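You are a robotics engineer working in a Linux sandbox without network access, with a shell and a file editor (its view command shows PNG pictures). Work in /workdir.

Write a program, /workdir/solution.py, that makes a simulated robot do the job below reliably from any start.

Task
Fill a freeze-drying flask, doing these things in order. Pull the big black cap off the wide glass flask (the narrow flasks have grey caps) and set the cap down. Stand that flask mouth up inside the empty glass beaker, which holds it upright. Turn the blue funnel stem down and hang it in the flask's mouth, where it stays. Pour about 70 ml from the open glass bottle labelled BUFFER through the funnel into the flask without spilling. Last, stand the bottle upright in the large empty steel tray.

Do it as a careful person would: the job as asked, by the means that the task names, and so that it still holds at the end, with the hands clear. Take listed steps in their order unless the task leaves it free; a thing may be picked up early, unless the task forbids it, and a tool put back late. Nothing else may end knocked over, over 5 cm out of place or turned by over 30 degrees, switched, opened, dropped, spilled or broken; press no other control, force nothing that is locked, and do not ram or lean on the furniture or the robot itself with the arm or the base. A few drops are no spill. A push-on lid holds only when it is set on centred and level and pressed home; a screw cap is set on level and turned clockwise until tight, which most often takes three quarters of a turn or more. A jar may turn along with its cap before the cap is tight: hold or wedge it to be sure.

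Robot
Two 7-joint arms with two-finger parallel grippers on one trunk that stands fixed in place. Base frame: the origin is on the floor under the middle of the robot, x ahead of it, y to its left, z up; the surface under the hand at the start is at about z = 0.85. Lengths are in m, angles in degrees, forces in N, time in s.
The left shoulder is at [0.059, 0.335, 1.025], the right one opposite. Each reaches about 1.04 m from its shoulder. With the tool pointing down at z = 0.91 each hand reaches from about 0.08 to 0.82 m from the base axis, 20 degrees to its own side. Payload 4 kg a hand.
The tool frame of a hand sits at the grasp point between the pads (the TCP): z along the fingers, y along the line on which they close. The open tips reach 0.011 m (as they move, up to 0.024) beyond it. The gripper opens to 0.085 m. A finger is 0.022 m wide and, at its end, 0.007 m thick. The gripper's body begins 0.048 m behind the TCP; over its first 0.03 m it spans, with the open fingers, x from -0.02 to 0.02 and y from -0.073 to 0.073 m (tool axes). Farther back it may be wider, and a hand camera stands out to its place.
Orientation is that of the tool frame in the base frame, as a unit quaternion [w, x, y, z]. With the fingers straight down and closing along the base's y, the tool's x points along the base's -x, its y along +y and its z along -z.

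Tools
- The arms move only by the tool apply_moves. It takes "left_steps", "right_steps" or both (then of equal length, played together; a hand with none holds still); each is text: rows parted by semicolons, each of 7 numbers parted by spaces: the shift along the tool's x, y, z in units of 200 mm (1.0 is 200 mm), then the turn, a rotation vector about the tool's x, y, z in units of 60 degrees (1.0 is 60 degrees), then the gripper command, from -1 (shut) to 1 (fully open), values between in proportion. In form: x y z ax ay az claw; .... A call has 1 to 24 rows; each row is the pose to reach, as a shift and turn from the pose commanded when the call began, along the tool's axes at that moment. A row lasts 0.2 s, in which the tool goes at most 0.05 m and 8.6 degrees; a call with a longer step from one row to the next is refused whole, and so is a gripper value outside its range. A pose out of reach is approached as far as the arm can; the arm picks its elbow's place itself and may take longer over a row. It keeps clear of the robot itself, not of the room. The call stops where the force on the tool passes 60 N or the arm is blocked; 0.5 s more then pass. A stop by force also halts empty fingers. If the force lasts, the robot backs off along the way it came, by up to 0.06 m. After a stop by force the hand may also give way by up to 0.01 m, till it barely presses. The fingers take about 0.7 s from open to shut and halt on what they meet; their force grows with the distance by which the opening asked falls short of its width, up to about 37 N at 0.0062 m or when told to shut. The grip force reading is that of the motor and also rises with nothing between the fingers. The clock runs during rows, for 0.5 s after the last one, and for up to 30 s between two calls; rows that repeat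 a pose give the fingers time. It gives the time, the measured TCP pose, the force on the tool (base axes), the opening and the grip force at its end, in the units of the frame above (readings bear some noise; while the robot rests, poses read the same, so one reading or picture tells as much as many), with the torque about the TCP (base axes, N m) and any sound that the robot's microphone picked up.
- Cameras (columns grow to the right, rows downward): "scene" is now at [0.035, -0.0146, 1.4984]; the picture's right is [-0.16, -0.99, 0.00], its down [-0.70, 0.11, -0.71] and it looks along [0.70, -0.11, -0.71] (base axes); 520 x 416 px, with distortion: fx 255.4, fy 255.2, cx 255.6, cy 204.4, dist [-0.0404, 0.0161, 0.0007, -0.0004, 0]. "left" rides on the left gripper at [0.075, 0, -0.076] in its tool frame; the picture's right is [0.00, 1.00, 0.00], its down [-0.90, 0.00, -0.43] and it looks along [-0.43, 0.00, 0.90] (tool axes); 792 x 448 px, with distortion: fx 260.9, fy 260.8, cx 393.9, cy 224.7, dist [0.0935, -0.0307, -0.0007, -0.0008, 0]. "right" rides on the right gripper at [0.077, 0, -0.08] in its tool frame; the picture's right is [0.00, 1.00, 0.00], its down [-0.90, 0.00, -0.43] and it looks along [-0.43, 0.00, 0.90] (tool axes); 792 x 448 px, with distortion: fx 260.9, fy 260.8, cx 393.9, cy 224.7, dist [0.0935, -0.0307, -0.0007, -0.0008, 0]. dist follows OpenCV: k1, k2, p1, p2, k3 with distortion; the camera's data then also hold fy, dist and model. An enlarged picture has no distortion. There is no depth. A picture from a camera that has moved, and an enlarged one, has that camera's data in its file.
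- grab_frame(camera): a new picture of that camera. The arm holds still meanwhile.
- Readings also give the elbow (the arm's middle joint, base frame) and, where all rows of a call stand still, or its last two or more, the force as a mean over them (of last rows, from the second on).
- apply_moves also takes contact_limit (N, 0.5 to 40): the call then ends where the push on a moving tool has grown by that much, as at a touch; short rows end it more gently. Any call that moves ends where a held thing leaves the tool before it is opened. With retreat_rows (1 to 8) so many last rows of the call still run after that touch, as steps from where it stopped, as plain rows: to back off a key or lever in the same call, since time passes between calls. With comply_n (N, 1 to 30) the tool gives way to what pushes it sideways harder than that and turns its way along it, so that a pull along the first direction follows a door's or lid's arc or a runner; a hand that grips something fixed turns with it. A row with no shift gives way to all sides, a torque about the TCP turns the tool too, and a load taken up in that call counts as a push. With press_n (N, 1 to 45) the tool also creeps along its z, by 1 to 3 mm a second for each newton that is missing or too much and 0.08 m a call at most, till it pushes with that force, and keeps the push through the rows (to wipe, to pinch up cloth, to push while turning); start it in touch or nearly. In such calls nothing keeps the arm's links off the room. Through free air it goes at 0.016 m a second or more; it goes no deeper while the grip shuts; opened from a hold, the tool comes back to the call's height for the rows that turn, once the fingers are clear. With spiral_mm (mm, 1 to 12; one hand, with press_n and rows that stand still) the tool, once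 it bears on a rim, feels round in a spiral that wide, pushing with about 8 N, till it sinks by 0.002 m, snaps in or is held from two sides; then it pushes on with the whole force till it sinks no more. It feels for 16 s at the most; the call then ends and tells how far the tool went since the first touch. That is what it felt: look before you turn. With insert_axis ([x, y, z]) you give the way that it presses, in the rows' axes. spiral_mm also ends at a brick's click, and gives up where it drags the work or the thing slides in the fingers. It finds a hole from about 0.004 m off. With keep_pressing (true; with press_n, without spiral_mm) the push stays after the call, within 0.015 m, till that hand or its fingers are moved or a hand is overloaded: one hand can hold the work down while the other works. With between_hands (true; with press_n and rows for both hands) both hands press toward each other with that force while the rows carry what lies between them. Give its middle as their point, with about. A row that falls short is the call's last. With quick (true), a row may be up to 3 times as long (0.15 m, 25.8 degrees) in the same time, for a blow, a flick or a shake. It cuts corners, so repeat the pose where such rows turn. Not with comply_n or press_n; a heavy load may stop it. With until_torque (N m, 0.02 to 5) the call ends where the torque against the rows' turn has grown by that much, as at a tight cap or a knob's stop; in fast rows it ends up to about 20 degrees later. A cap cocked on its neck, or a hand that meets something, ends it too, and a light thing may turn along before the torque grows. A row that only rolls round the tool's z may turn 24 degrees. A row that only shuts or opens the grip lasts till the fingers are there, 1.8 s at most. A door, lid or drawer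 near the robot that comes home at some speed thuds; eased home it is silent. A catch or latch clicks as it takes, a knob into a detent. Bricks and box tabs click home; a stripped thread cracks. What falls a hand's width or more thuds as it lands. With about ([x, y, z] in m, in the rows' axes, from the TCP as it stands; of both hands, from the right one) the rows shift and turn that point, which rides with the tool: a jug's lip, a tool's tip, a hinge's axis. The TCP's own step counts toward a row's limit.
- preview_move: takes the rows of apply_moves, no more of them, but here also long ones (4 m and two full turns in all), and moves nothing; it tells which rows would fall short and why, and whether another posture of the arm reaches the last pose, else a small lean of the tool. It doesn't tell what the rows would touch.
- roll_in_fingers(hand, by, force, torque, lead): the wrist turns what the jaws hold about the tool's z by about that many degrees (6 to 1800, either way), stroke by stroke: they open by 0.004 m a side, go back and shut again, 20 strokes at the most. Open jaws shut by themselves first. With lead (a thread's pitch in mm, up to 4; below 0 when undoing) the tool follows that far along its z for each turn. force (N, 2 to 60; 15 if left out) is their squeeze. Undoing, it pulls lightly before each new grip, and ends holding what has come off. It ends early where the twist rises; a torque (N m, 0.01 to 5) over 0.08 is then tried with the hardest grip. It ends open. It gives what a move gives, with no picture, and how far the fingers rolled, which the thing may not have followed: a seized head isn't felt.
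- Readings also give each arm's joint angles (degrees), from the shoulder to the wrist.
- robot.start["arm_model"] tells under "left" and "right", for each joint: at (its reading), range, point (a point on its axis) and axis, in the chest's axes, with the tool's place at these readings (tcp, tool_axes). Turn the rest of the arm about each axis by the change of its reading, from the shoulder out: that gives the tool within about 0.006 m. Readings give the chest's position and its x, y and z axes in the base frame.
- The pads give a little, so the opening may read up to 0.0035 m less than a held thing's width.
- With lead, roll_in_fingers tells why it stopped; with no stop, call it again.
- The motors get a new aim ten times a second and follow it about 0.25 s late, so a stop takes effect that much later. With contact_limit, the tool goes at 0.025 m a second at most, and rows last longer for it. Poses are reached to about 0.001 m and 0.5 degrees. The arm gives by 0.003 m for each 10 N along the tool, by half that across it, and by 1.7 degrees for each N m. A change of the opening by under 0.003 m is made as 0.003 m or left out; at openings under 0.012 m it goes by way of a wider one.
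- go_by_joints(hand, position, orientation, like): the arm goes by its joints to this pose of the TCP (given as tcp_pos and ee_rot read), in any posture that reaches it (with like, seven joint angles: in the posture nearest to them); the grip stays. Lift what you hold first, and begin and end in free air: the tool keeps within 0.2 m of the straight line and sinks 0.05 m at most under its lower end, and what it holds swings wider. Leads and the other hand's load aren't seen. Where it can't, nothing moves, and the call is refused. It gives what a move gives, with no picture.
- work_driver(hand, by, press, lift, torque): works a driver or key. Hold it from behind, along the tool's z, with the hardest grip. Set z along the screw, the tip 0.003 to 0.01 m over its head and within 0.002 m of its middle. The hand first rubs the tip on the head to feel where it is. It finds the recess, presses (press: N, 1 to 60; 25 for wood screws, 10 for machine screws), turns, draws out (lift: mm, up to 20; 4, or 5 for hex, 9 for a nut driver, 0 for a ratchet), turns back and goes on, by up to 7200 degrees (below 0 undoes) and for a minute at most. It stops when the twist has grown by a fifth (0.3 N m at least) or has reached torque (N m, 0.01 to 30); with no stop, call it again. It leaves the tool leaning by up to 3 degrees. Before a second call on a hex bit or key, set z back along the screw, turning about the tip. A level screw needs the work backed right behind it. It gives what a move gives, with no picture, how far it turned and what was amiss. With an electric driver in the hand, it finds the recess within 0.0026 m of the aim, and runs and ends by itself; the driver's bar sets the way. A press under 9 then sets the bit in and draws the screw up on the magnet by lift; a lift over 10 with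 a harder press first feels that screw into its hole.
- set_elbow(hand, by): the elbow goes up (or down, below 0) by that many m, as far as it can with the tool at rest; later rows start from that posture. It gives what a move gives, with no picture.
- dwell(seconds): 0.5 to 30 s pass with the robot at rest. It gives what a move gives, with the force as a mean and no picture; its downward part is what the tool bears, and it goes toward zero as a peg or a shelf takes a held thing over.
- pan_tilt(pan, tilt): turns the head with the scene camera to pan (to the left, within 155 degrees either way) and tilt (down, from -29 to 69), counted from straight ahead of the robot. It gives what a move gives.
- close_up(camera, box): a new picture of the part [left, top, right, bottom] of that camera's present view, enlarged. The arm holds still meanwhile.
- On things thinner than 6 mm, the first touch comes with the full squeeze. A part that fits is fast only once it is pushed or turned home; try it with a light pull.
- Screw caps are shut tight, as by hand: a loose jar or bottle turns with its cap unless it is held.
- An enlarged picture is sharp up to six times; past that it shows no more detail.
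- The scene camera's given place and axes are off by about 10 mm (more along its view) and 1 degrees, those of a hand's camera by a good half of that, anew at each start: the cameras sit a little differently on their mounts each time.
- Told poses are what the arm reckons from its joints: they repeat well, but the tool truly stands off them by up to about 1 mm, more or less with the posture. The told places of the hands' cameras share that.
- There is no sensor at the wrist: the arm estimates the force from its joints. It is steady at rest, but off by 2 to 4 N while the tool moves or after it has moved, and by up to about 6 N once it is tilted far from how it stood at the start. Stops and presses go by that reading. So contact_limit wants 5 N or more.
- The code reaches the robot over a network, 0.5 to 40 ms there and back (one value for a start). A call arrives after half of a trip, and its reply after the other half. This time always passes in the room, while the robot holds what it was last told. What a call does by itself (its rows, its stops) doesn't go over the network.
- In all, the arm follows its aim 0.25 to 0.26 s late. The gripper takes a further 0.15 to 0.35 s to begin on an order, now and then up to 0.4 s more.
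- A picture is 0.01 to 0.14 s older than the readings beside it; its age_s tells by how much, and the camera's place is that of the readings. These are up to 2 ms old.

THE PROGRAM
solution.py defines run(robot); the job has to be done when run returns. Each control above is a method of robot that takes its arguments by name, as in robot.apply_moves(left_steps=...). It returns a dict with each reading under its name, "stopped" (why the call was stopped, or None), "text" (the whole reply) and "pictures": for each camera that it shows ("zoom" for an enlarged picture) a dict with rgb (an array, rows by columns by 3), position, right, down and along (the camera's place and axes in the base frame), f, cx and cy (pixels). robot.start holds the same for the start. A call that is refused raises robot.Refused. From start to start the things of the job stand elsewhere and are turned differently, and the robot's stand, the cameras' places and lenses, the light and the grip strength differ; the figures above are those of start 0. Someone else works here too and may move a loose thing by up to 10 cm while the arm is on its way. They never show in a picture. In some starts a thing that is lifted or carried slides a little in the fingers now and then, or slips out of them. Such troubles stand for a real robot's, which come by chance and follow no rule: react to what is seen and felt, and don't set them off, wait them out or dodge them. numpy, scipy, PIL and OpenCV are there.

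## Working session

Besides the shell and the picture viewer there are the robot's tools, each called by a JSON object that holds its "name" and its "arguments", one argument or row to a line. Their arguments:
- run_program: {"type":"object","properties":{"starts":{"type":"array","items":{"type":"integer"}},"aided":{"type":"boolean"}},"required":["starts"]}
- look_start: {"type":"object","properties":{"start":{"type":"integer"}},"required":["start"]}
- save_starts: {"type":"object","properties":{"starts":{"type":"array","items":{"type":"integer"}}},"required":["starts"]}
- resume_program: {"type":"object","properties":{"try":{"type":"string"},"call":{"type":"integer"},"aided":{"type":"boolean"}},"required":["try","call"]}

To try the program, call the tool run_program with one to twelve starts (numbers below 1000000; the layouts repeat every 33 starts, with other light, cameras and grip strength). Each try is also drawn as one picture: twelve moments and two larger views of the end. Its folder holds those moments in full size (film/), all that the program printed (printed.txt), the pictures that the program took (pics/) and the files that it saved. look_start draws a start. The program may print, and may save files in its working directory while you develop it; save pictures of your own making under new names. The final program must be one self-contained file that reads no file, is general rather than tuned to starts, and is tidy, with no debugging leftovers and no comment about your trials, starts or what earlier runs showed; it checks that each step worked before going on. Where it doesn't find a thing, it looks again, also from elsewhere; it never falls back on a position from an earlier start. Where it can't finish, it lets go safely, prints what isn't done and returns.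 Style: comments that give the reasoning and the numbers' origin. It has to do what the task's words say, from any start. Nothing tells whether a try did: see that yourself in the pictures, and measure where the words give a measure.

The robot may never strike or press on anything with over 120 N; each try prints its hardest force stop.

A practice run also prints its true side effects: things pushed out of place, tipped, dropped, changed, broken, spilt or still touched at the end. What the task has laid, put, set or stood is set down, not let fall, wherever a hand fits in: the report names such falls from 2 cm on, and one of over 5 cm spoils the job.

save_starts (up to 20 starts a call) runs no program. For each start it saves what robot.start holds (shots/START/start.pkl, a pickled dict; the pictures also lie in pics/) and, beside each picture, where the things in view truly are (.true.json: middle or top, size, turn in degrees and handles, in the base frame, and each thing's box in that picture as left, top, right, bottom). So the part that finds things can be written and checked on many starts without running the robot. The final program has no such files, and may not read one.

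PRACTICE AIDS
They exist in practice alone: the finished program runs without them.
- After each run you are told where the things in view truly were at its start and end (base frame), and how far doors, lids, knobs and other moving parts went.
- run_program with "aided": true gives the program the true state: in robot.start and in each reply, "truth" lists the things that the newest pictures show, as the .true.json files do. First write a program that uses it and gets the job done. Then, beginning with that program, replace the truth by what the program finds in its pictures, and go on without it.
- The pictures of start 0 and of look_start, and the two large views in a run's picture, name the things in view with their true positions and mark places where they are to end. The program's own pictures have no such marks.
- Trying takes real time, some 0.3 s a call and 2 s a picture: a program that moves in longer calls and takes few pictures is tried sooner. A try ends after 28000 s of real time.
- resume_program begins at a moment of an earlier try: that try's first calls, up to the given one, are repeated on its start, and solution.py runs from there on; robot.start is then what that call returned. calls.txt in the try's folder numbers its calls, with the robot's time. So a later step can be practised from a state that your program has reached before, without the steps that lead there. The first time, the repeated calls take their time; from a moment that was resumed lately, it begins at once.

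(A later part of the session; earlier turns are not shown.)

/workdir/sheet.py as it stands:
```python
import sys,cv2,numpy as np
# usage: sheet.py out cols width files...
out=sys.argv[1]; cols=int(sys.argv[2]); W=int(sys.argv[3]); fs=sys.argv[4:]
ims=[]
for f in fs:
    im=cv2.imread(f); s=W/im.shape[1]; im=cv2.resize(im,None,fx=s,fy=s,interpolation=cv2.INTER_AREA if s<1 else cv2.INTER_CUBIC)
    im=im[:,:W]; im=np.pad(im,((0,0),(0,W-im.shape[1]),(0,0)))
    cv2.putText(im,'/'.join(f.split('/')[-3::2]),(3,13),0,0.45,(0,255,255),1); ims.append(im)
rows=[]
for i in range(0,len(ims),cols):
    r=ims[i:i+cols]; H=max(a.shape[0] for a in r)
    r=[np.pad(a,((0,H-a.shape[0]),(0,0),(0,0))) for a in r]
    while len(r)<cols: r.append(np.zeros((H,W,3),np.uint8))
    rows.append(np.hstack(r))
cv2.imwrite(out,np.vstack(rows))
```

```bash
cd /workdir; cat exp3.py exp4.py exp5.py exp6.py; ls runs runs/008_start0 runs/008_start0/pics | head -80
```

```text
def run(robot):
    b=X(robot); S=('flask','cap','lid')
    try:
        t=math.radians(87); a=rot(UP,-26)@np.array([math.sin(t),0,math.cos(t)]); o=np.array([.76,.07,.885])-a*0.0595
        R=tool(-26,65); p=o+a*0.06-R[:,2]*0.003
        b.jump('right',[0.48,-0.25,1.2],tool(90,10))
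        b.jump('left',p-R[:,2]*0.25,R)
        b.snap('left','far',show=S)
        b.go('left',p-R[:,2]*0.07,g=0.8); b.snap('left','near',show=S)
        b.go('left',p,step=0.02); b.snap('left','at'); b.grip('left',0)
        b.go('left',p+UP*0.05,step=0.02); b.snap('left','lift',show=S)
        loc_o=R.T@(o-p); loc_a=R.T@a
        b.go('left',p+[-0.08,0,0.2])
        R=tool(-90,18); p=np.array([0.48,0.05,1.13]); b.go('left',p,R)
        a=R@loc_a; o=p+R@loc_o; print('axis',a,o)
        Rr=tool(90,math.degrees(math.asin(a[2]))-40); pr=o+a*0.155
        b.go('right',pr-Rr[:,2]*0.08,Rr); b.snap('right','cap',show=S); b.snap('left','cap'); b.snap('scene','cap',[170,40,370,200])
        b.go('right',pr,step=0.02); b.grip('right',0); b.say('left'); b.snap('right','gripped')
        for k in range(1,7):
            b.go('right',pr+a*0.005*k,tag='pull'); b.say('left')
        b.go('right',pr+a*0.06); b.snap('right','off',show=S); b.snap('left','off');  b.snap('scene','cap',[170,40,370,200])
        b.go('right',[0.55,-0.2,1.2],tool(45,30)); b.last=robot.set_elbow(hand='right',by=0.3); b.say('right','elbow')
        Rc=tool(20,50); pc=np.array([0.68,-0.1,0.854+0.045])
        b.go('right',pc+UP*0.1,Rc); b.go('right',pc+UP*0.015); b.snap('right','capdown',show=S); b.go('right',pc-UP*0.01,contact_limit=6,step=0.01,tag='touch')
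        b.grip('right',0.085); b.snap('right','capdown',show=S); b.go('right',pc+UP*0.1); b.snap('right','capdown',show=S)
        b.go('right',[0.55,-0.2,1.2],tool(45,30))
        pr=o+a*0.124-Rr[:,2]*0.0-unit(Rr[:,2]-a*(a@Rr[:,2]))*0.004
        b.go('right',pr+a*0.08,Rr); b.snap('right','mouth',show=S); b.snap('left','mouth'); b.snap('scene','mouth',[200,40,330,160])
        b.go('right',pr,step=0.02); b.snap('right','mouth'); b.grip('right',0); b.snap('right','mouth'); b.snap('left','mouth')
        b.grip('left',0.085); b.go('left',p-R[:,2]*0.1); b.snap('left','given',show=S); b.snap('right','given')
        lo=Rr.T@(o-pr)
        b.go('left',[0.45,0.32,1.2],tool(-60,40))
        Rb=tool(60,50); pb=np.array([0.397,0.073,0.853])-Rb@lo
        b.go('right',pb+UP*0.125,Rb); b.snap('right','over',show=S); b.snap('left','over'); b.snap('scene','over',[130,160,280,300])
        b.go('right',pb+UP*0.012,step=0.015); b.snap('right','in'); b.go('right',pb-UP*0.01,contact_limit=6,step=0.01,tag='touch')
        b.grip('right',0.085); b.go('right',pb+UP*0.08); b.snap('right','stood',show=S+('beaker',)); b.snap('scene','over',[130,200,280,310])
    finally: b.save()
def run(robot):
    b=X(robot); S=('funnel',)
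    try:
        b.go('right',[0.42,-0.1,1.17],tool(60,50))
        R=tool(-20,90); c=np.array([.382,.228,.85]); p=c+UP*0.102
        b.jump('left',p+UP*0.2,R); b.snap('left','far',show=S)
        b.go('left',p+UP*0.06,g=0.2); b.snap('left','near',show=S)
        b.go('left',p,step=0.02); b.grip('left',0); b.snap('left','at')
        b.go('left',p+UP*0.05,step=0.02); b.snap('left','lift',show=S)
        b.go('left',p+UP*0.25)
        b.jump('right',[0.48,-0.15,1.17],tool(73,0))
        R=tool(-70,0); p=np.array([0.52,0.16,1.17]); b.jump('left',p,R)
        m=R[:,2]; c=p+m*0.102; n=rot(UP,-90)@m
        Rr=tool(73,0); pr=c+n*0.0555-m*0.003+Rr[:,2]*0.006
        b.go('right',pr-Rr[:,2]*0.08,Rr,g=0.0); b.snap('right','rim',show=S); b.snap('left','rim'); b.snap('scene','rim',[100,40,330,200])
        b.go('right',pr,step=0.02); b.snap('right','rim'); b.grip('right',0); b.say('left'); b.snap('right','gripped',show=S)
        b.grip('left',0.06); b.go('left',p-m*0.08); b.snap('left','given',show=S); b.snap('right','given')
        lc=Rr.T@(c-pr); print('m in right',Rr.T@m,lc)
        b.go('left',[0.48,0.34,1.17],tool(-80,20))
        Rh=tool(80,53,90); print('m',Rh@Rr.T@m)
        ph=np.array([.395,.070,1.0225])-Rh@lc
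        b.go('right',[0.45,0.0,1.2]);b.jump('right',ph+UP*0.11,Rh); b.snap('right','over',show=S); b.snap('left','over')
        b.go('right',ph+UP*0.012,step=0.015); b.snap('right','in',show=S); b.snap('left','in',[246,100,546,400])
        b.go('right',ph-UP*0.01,contact_limit=5,step=0.01,tag='touch'); b.snap('left','in',[246,100,546,400],show=S+('wide','beaker'))
        b.grip('right',0.02); b.go('right',b.cmd['right'][0]-Rh[:,2]*0.06,step=0.02); b.snap('right','hung',show=S+('wide','beaker')); b.snap('left','hung',[246,100,546,400])
        b.go('right',[0.42,-0.1,1.18],g=1)
    finally: b.save()
def run(robot):
    b=X(robot); S=('funnel',); b.g['right']=-1
    try:
        ml=rot([1,0,0],6)@np.array([0,0.6018,-0.7986]); Rr=tool(73,0); print(Rr@ml)
        m=rot(UP,-76)@[1,0,0]; c=np.array([0.532,0.117,1.17])+m*0.0625+0*UP; ml=Rr.T@m; lc=Rr.T@(c-b.cmd['right'][0]); print(ml,lc)
        Rh=tool(80,math.degrees(math.asin(-ml[2])),-90); print('m',Rh@ml)
        ph=np.array([.395,.070,1.0225])-Rh@lc
        b.go('right',[0.45,0.0,1.2]);b.jump('right',ph+UP*0.11,Rh,br=0); b.snap('right','over',show=S); b.snap('left','over')
        b.go('right',ph+UP*0.015,step=0.015); b.snap('right','in',show=S); b.snap('left','in',[246,100,546,400])
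        b.go('right',ph-UP*0.01,contact_limit=5,step=0.01,tag='touch'); b.snap('left','in',[246,100,546,400],show=S+('wide','beaker'))
        b.grip('right',0.024); b.go('right',b.cmd['right'][0]-Rh[:,2]*0.06,step=0.02); b.snap('right','hung',show=S+('wide','beaker')); b.snap('left','hung',[246,100,546,400])
        b.go('right',[0.42,-0.1,1.18],g=1)
        B=np.array([.474,-.416,.85]); R=tool(45,20); hz=rot(UP,45)@[1,0,0]; p=B+UP*0.055-hz*0.003
        b.go('right',[0.45,-0.35,1.18]); b.jump('right',p+UP*0.2-hz*0.08,R,br=0,psi=25)
        b.snap('right','far',show=('bottle',))
        b.go('right',p+UP*0.03-hz*0.09); b.snap('right','near',show=('bottle',)); b.snap('right','near',[246,100,546,400])
        b.go('right',p,step=0.02); b.grip('right',0); b.snap('right','at')
        b.go('right',p+UP*0.05,step=0.02); b.snap('right','lift',show=('bottle',))
    finally: b.save()
def run(robot):
    b=X(robot); b.g['right']=-1
    try:
        p,R=b.cmd['right']; foot=np.array([.473,-.417,.899]); lf=R.T@(foot-p); la=R.T@UP
        b.jump('left',[0.50,0.42,1.12],tool(-100,30))
        b.go('left',[0.46,0.28,0.925],tool(-105,10))
        pic=b.snap('left','empty')['pictures']['left']
        d=np.array([.395,.07,.93])-pic['position']; u=pic['cx']+pic['f']*(d@pic['right'])/(d@pic['along']); v=pic['cy']+pic['f']*(d@pic['down'])/(d@pic['along'])
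        box=[u-60,max(0,v-140),u+60,v+80]; print(box)
        b.snap('left','empty',box,show=('funnel','wide'))
        b.go('right',p+UP*0.12)
        hd=90; h=rot(UP,hd)@[1,0,0]; side=rot(UP,hd-90)@[1,0,0]; R0=tool(hd,20)
        F=np.array([.393,.066,1.031])
        def pose(th):
            Q=rot(h,th); R=Q@R0; lip=F-side*np.interp(th,[0,50,75],[0.09,0.04,0.015])+UP*np.interp(th,[0,50,75,85],[0.08,0.06,0.035,0.028])
            foot=lip-Q@(UP*0.136+side*0.0185); return foot-R@lf,R
        q,Q=pose(0); b.go('right',q+[0.05,-0.12,0.03],Q); b.go('right',q,Q)
        for th in(15,30,45,55,65,70): b.go('right',*pose(th),turn=4,tag=str(th))
        b.snap('left','70',box); b.snap('right','70')
        for th in range(74,93,2):
            b.go('right',*pose(th),tag=str(th)); b.snap('left',str(th),box); b.last=robot.dwell(seconds=3); print(b.last.get('heard')); r=b.snap('left',str(th)+'w',box,show=('bottle',) if th==84 else ())
            if th==84: b.snap('right','84'); b.snap('scene','84',[100,140,300,300])
        for th in(80,65,50,30,15,0): b.go('right',*pose(th),tag=str(th))
        b.snap('left','end',box,show=('bottle','wide','funnel')); b.snap('right','end')
    finally: b.save()
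runs:
003_start0
004_start0
005_start0
006_start0
007_start0
008_start0
009_start0
010_start0

runs/008_start0:
calls.txt
film
film.png
log.pkl
pics
printed.txt
solution.py

runs/008_start0/pics:
112_right.json
112_right.png
113_left.json
113_left.png
115_right.json
115_right.png
116_zoom.json
116_zoom.png
118_zoom.json
118_zoom.png
122_right.json
122_right.png
123_zoom.json
123_zoom.png
128_right.json
128_right.png
130_right.json
130_right.png
131_zoom.json
131_zoom.png
134_right.json
134_right.png
137_right.json
137_right.png
```

View /workdir/start0/pics/000_scene.png

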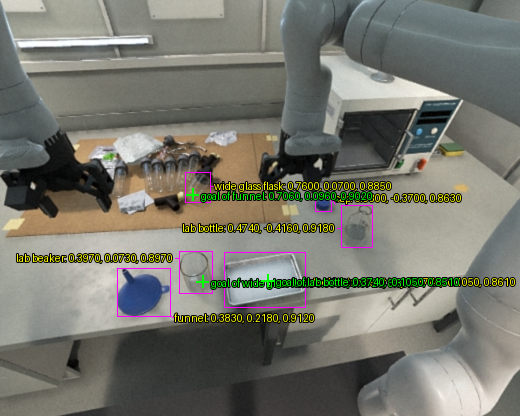

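```bash
cd /workdir; cat exp1.py exp2.py; ls runs/003_start0/pics runs/004_start0/pics runs/005_start0/pics | grep -v json | tr '\n' ' '; python sheet.py tmp/s.png 2 792 runs/003_start0/pics/*left.png
```

```text
def run(robot):
    b=Bot(robot)
    # look at the flask from above
    b.move('right',[0.40,-0.40,1.2],DOWN)
    b.move('left',[0.70,0.08,1.05],DOWN)
    print(b.last['text'])
    robot.grab_frame(camera='left')
    r=robot.close_up(camera='left',box=[296,130,496,330]); print(r['text'], {k:v for k,v in r['pictures']['zoom'].items() if k!='rgb'})
    b.move('left',[0.76,0.07,1.0],rot([0,0,1],-26)@DOWN)
    robot.grab_frame(camera='left')
    r=robot.close_up(camera='left',box=[246,60,546,360])
    b.move('left',[0.45,0.42,1.2],DOWN)
    robot.grab_frame(camera='scene')
    robot.close_up(camera='scene',box=[140,140,240,220])
    robot.close_up(camera='scene',box=[110,240,220,328])
    robot.close_up(camera='scene',box=[315,190,395,254])
    # low side looks
    b.move('right',[0.42,-0.10,1.0],frame([0,1,-0.3],x=[0,0,1]))
    print(b.last['text'])
    robot.grab_frame(camera='right')
    robot.close_up(camera='right',box=[246,60,546,360])
    b.move('right',[0.45,-0.20,1.1],DOWN)
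    b.move('right',[0.47,-0.27,0.95],frame([0,-1,-0.3],x=[0,0,1]))
    print(b.last['text'])
    robot.grab_frame(camera='right')
    robot.close_up(camera='right',box=[246,30,546,330])
import pickle,time
def run(robot):
    b=Bot(robot); log=[]
    def snap(h,tag,box=None):
        r=robot.grab_frame(camera=h) if box is None else robot.close_up(camera=h,box=box)
        pic=r['pictures'][h if box is None else 'zoom']
        log.append(dict(h=h,tag=tag,pic=pic,pose=b.meas(h) if h!='scene' else None,truth=r.get('truth')))
        return r
    def jump(h,p,R):
        J,E=ik(h,np.array(p,float),R); m=margin(J[0]); k=np.argmax(np.minimum(m,25)-0.1*abs(np.degrees(PSI)-20))
        b.last=robot.go_by_joints(hand=h,position=list(map(float,p)),orientation=list(map(float,R2q(R))),like=list(map(float,J[0,k])))
        b.cmd[h]=(np.array(p,float),R); print('jump',J[0,k].round(),b.last[h+'_joint angles'],b.last['time'],b.last[h+'_tcp_pos'])
    def go(h,p,R):
        b.move(h,p,R); print(h,np.round(p,3),b.last[h+'_joint angles'],b.last[h+'_tcp_pos'],b.last['time'])
    t0=time.time()
    jump('right',[0.45,-0.40,1.2],tool(0,70))
    jump('left',[0.55,0.15,1.15],tool(0,70))
    r=robot.preview_move(left_steps='0 0 0.5 0 0 0 1; 0 0 2.5 0 0 0 1'); print(r.keys(), r['text'])
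    r=snap('left','cal'); print(r.keys(), r['text'])
    for p,R in(([0.62,0.2,1.05],tool(-26,50)),([0.74,0.07,1.08],tool(-26,60)),([0.72,0.12,1.1],tool(-80,65)),([0.68,0.05,1.1],tool(40,65))):
        go('left',p,R); snap('left','cal'); snap('left','z',[246,100,546,300])
    go('left',[0.68,0.2,1.1],tool(-60,60))
    go('left',[0.72,0.22,0.98],tool(-100,35)); snap('left','cal'); snap('left','z',[246,100,546,300])
    go('left',[0.60,0.25,1.15],tool(-60,60))
    go('left',[0.42,0.16,1.12],tool(0,65)); snap('left','cal'); snap('left','z',[246,100,546,300])
    go('left',[0.52,0.45,1.12],tool(-90,45))
    go('left',[0.50,0.40,0.93],tool(-110,10)); snap('left','cal'); snap('left','z',[246,30,546,250])
    go('left',[0.50,0.45,1.15],tool(-45,60))
    for p,R in(([0.50,-0.42,1.12],tool(0,65)),([0.55,-0.2,1.15],tool(0,65)),([0.66,-0.05,1.1],tool(20,55)),([0.70,0.0,1.1],tool(80,60)),([0.5,0.05,1.12],tool(-30,70)),([0.45,-0.1,1.1],tool(90,40)),([0.45,-0.1,0.94],tool(100,10))):
        go('right',p,R); snap('right','cal')
    snap('right','z',[246,30,546,250])
    go('right',[0.45,-0.2,1.15],tool(90,30))
    go('right',[0.47,-0.58,1.15],tool(60,30))
    go('right',[0.43,-0.55,0.93],tool(70,10)); snap('right','cal'); snap('right','z',[196,0,596,250])
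    pickle.dump(log,open('log.pkl','wb')); print(time.time()-t0)
runs/003_start0/pics: 000_left.png 000_right.png 000_scene.png 004_left.png 005_zoom.png 007_left.png 008_zoom.png 010_scene.png 011_zoom.png 012_zoom.png 013_zoom.png 015_right.png 016_zoom.png 020_right.png 021_zoom.png  runs/004_start0/pics: 000_left.png 000_right.png 000_scene.png 006_left.png 008_left.png 009_zoom.png 011_left.png 012_zoom.png 015_left.png 016_zoom.png 018_left.png 019_zoom.png 023_left.png 024_zoom.png 028_left.png 029_zoom.png 033_left.png 034_zoom.png 037_right.png 040_right.png 042_right.png 044_right.png 047_right.png 049_right.png 052_right.png 053_zoom.png 058_right.png 059_zoom.png  runs/005_start0/pics: 000_left.png 000_right.png 000_scene.png 004_left.png 006_left.png 008_left.png 012_left.png 017_right.png 018_left.png 019_zoom.png 022_right.png 031_right.png 032_left.png 033_zoom.png 039_right.png 043_right.png 045_right.png 049_right.png 050_left.png 051_zoom.png 053_right.png 056_right.png 057_left.png 060_left.png 061_right.png 065_right.png 066_left.png 067_zoom.png 069_right.png 074_right.png 075_zoom.png 
```

View /workdir/tmp/s.png

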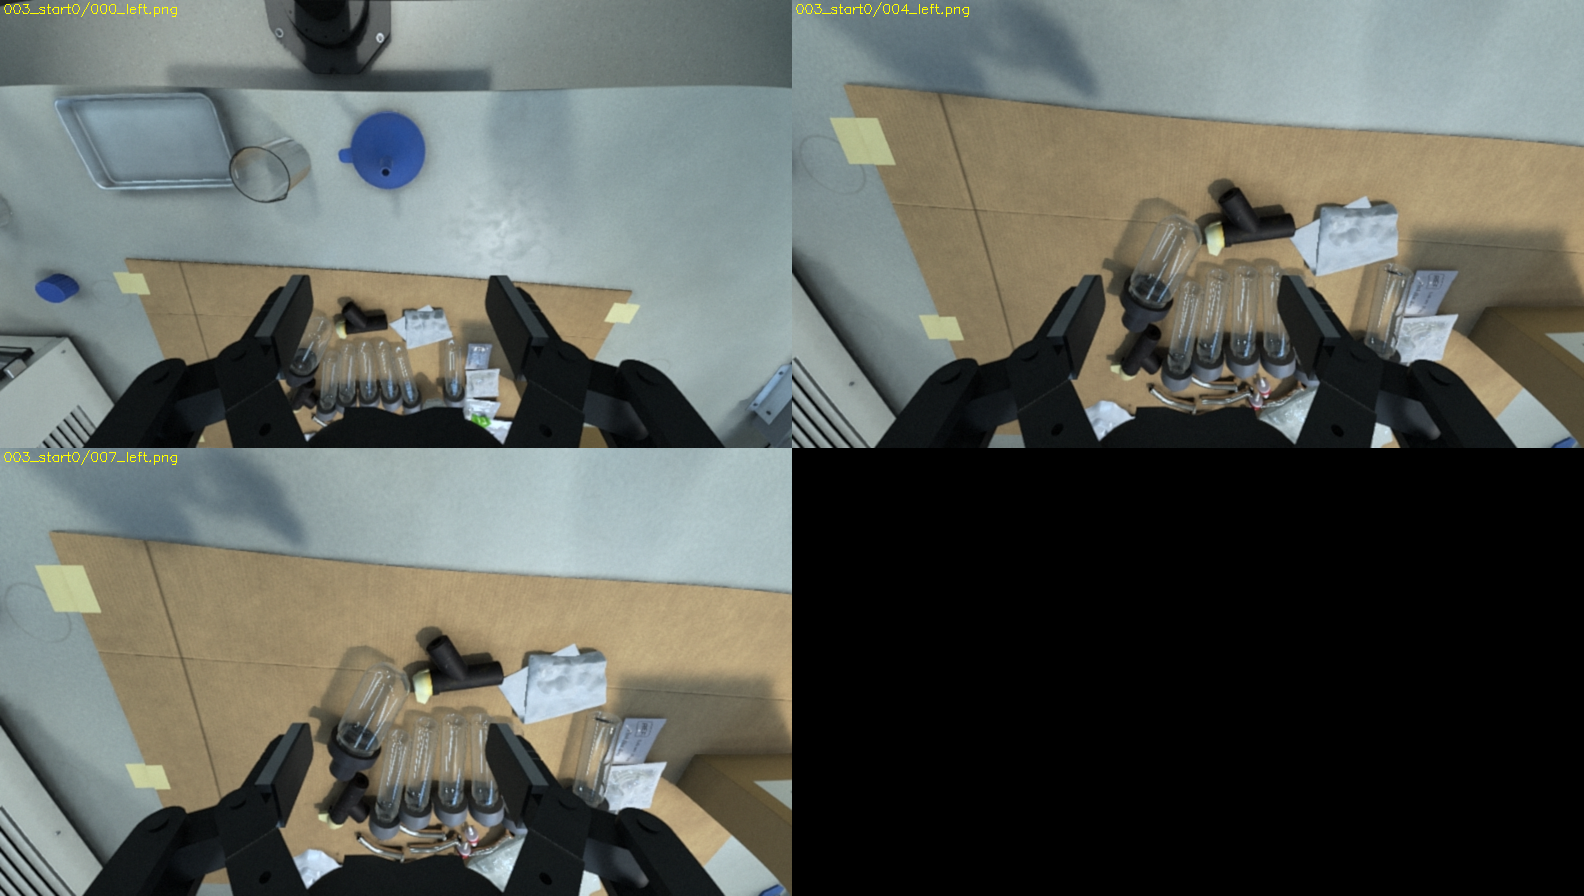

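```bash
cd /workdir; python sheet.py tmp/s.png 2 792 runs/004_start0/pics/{006,008,011,015,018,023,028,033}_left.png; python sheet.py tmp/s2.png 2 792 runs/004_start0/pics/{037,040,042,044,047,049,052,058}_right.png
```

```text
(no output)
```

View /workdir/tmp/s.png

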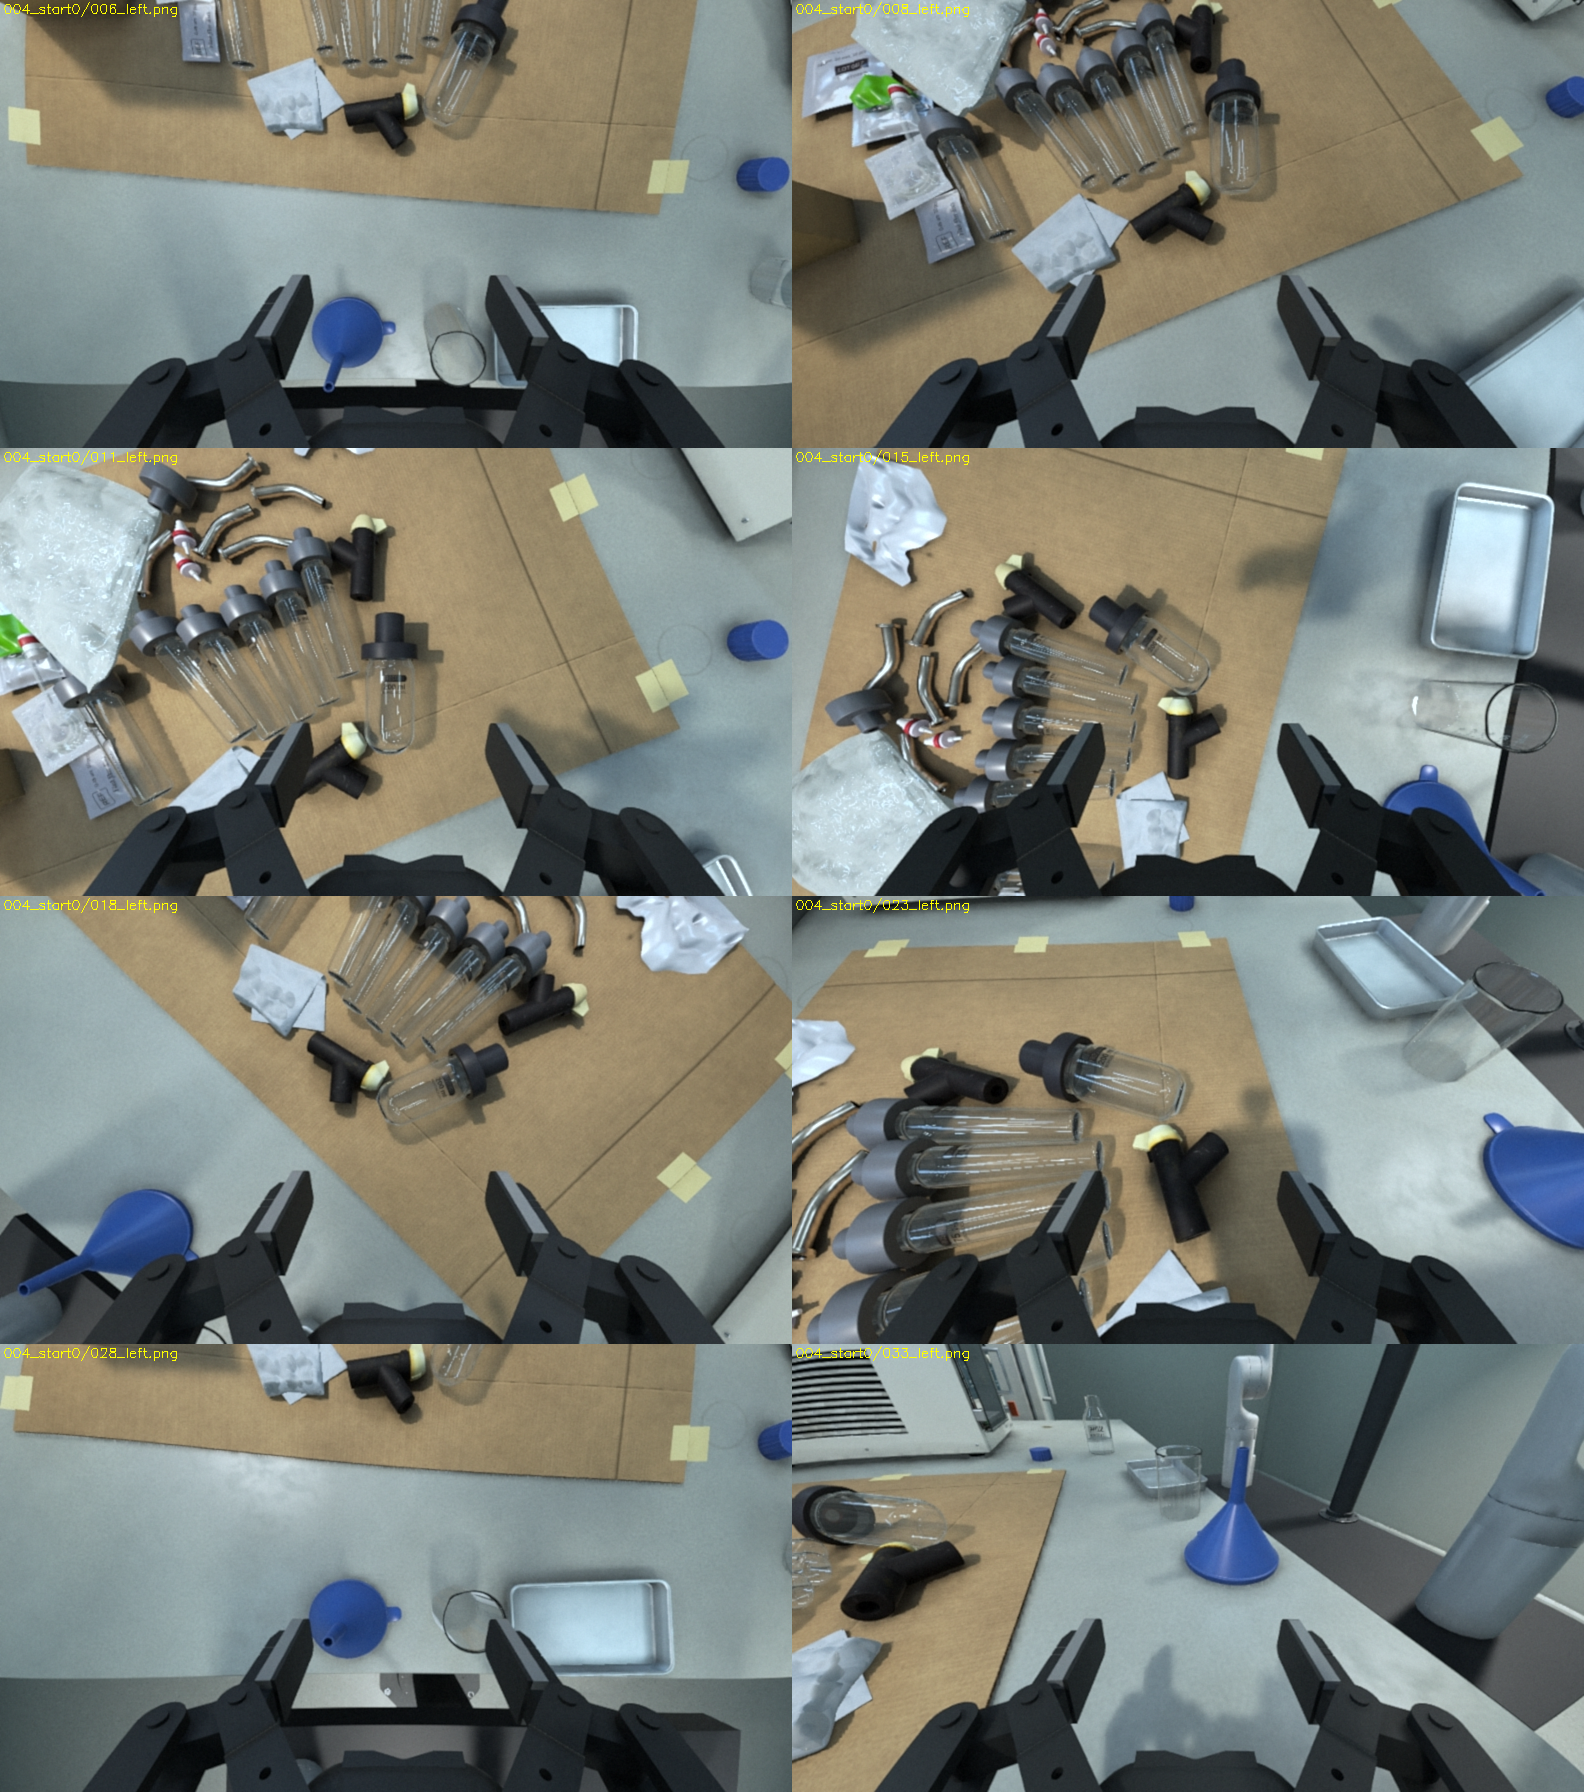

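View /workdir/tmp/s2.png

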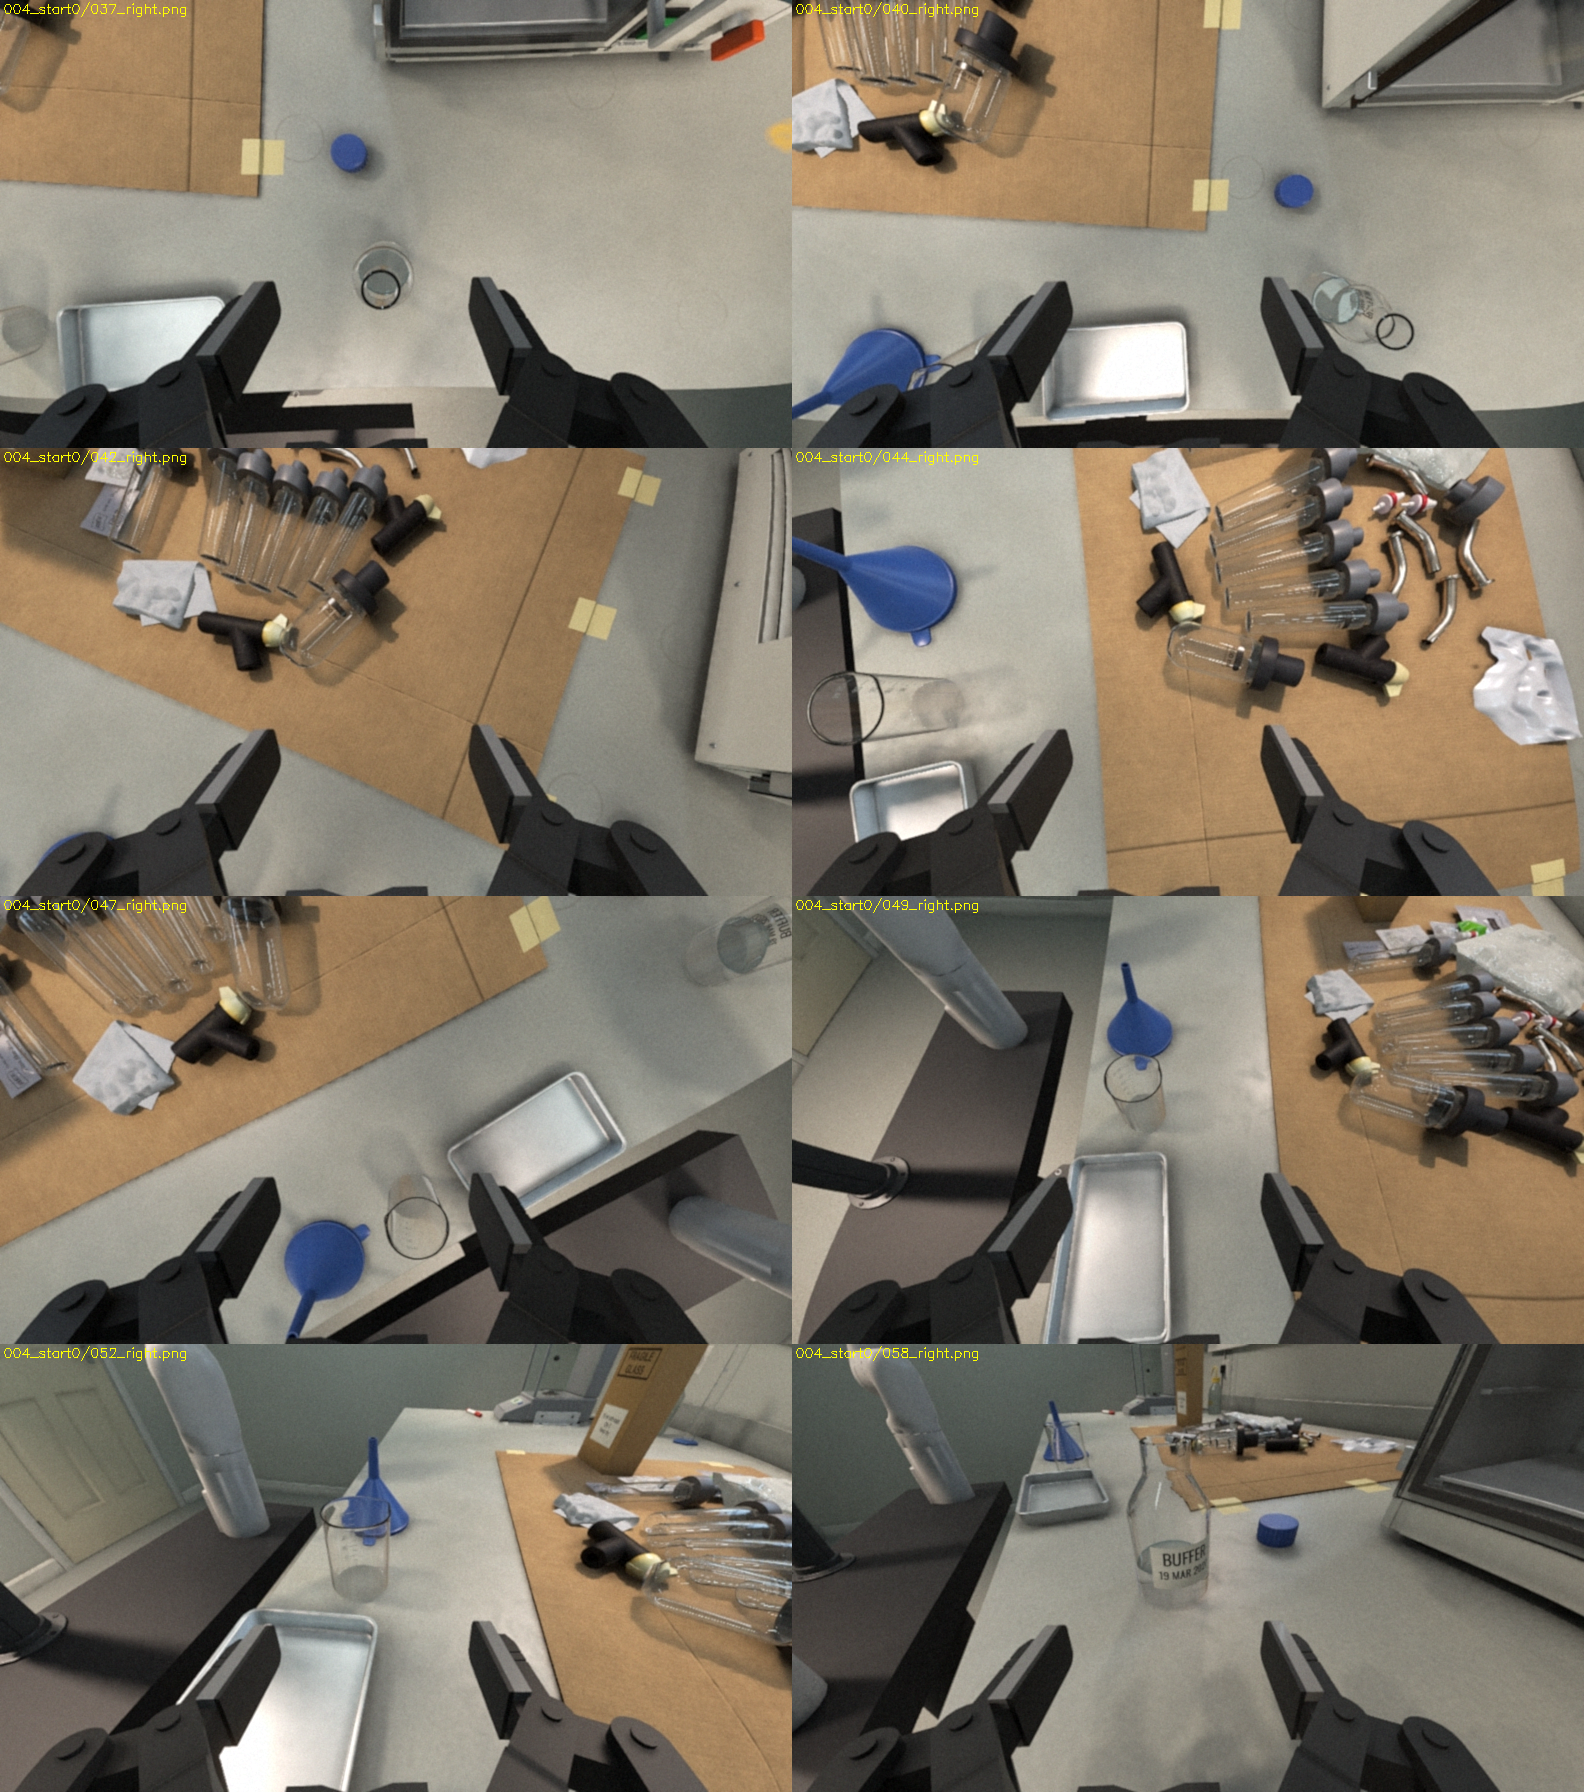

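```bash
cd /workdir; python sheet.py tmp/s.png 3 660 runs/005_start0/pics/{006_left,008_left,012_left,017_right,018_left,022_right,031_right,032_left,039_right,049_right,050_left,056_right,057_left,060_left,061_right,065_right,066_left,074_right}.png; ls runs/006_start0/pics runs/010_start0/pics | grep -v json | tr '\n' ' '
```

```text
runs/006_start0/pics: 078_left.png 080_left.png 083_left.png 086_left.png 093_right.png 094_left.png 095_zoom.png 097_right.png 099_right.png 103_left.png 104_right.png 109_right.png 110_left.png 112_right.png 113_zoom.png 115_zoom.png 119_right.png 120_zoom.png  runs/010_start0/pics: 140_left.png 141_zoom.png 153_zoom.png 154_right.png 156_zoom.png 159_zoom.png 161_zoom.png 163_zoom.png 165_zoom.png 168_zoom.png 170_zoom.png 172_zoom.png 174_zoom.png 177_zoom.png 179_zoom.png 181_zoom.png 182_right.png 183_zoom.png 185_zoom.png 187_zoom.png 190_zoom.png 192_zoom.png 194_zoom.png 196_zoom.png 198_zoom.png 201_zoom.png 208_zoom.png 209_right.png 
```

View /workdir/tmp/s.png

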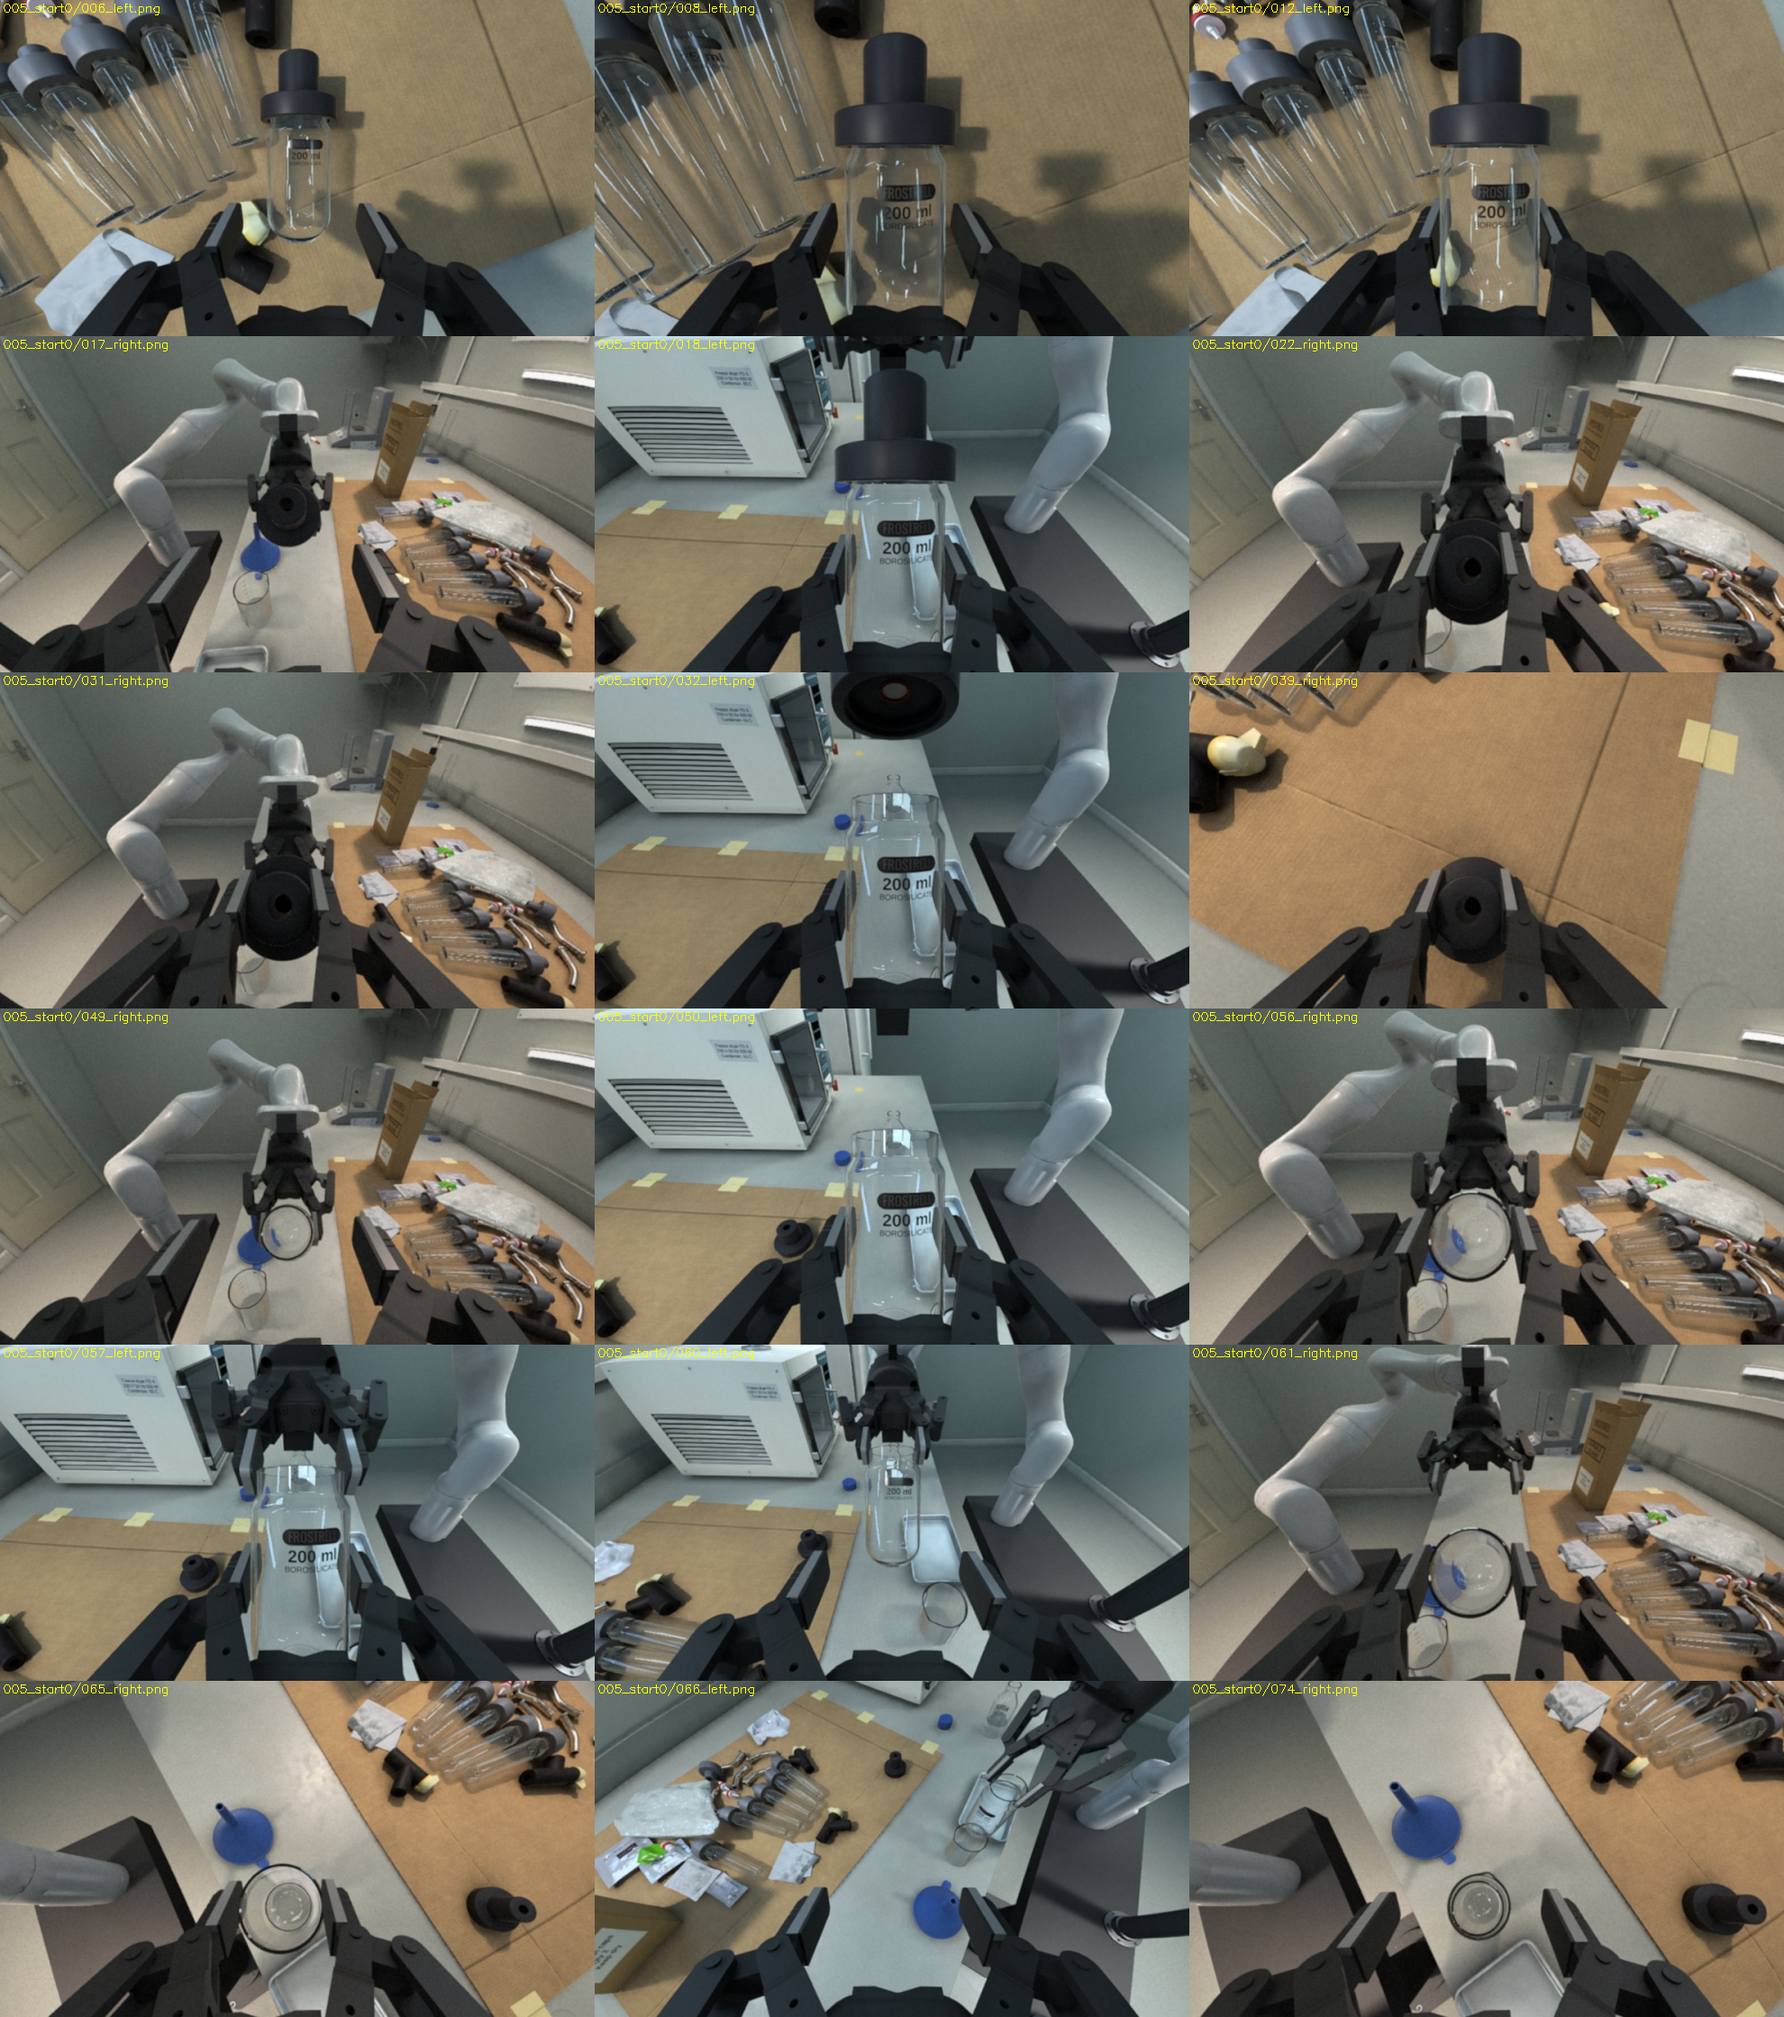

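```bash
cd /workdir; ls runs/010_start0/film; python sheet.py tmp/s.png 3 660 runs/006_start0/pics/{080_left,086_left,093_right,094_left,095_zoom,099_right,103_left,104_right}.png runs/008_start0/pics/{112_right,113_left,122_right,130_right,134_right}.png runs/010_start0/pics/{140_left,154_right,182_right,183_zoom,209_right}.png
```

```text
00_127s.png
01_134s.png
02_134s.png
03_143s.png
04_151s.png
05_160s.png
06_160s.png
07_169s.png
08_178s.png
09_190s.png
10_190s.png
11_196s.png
```

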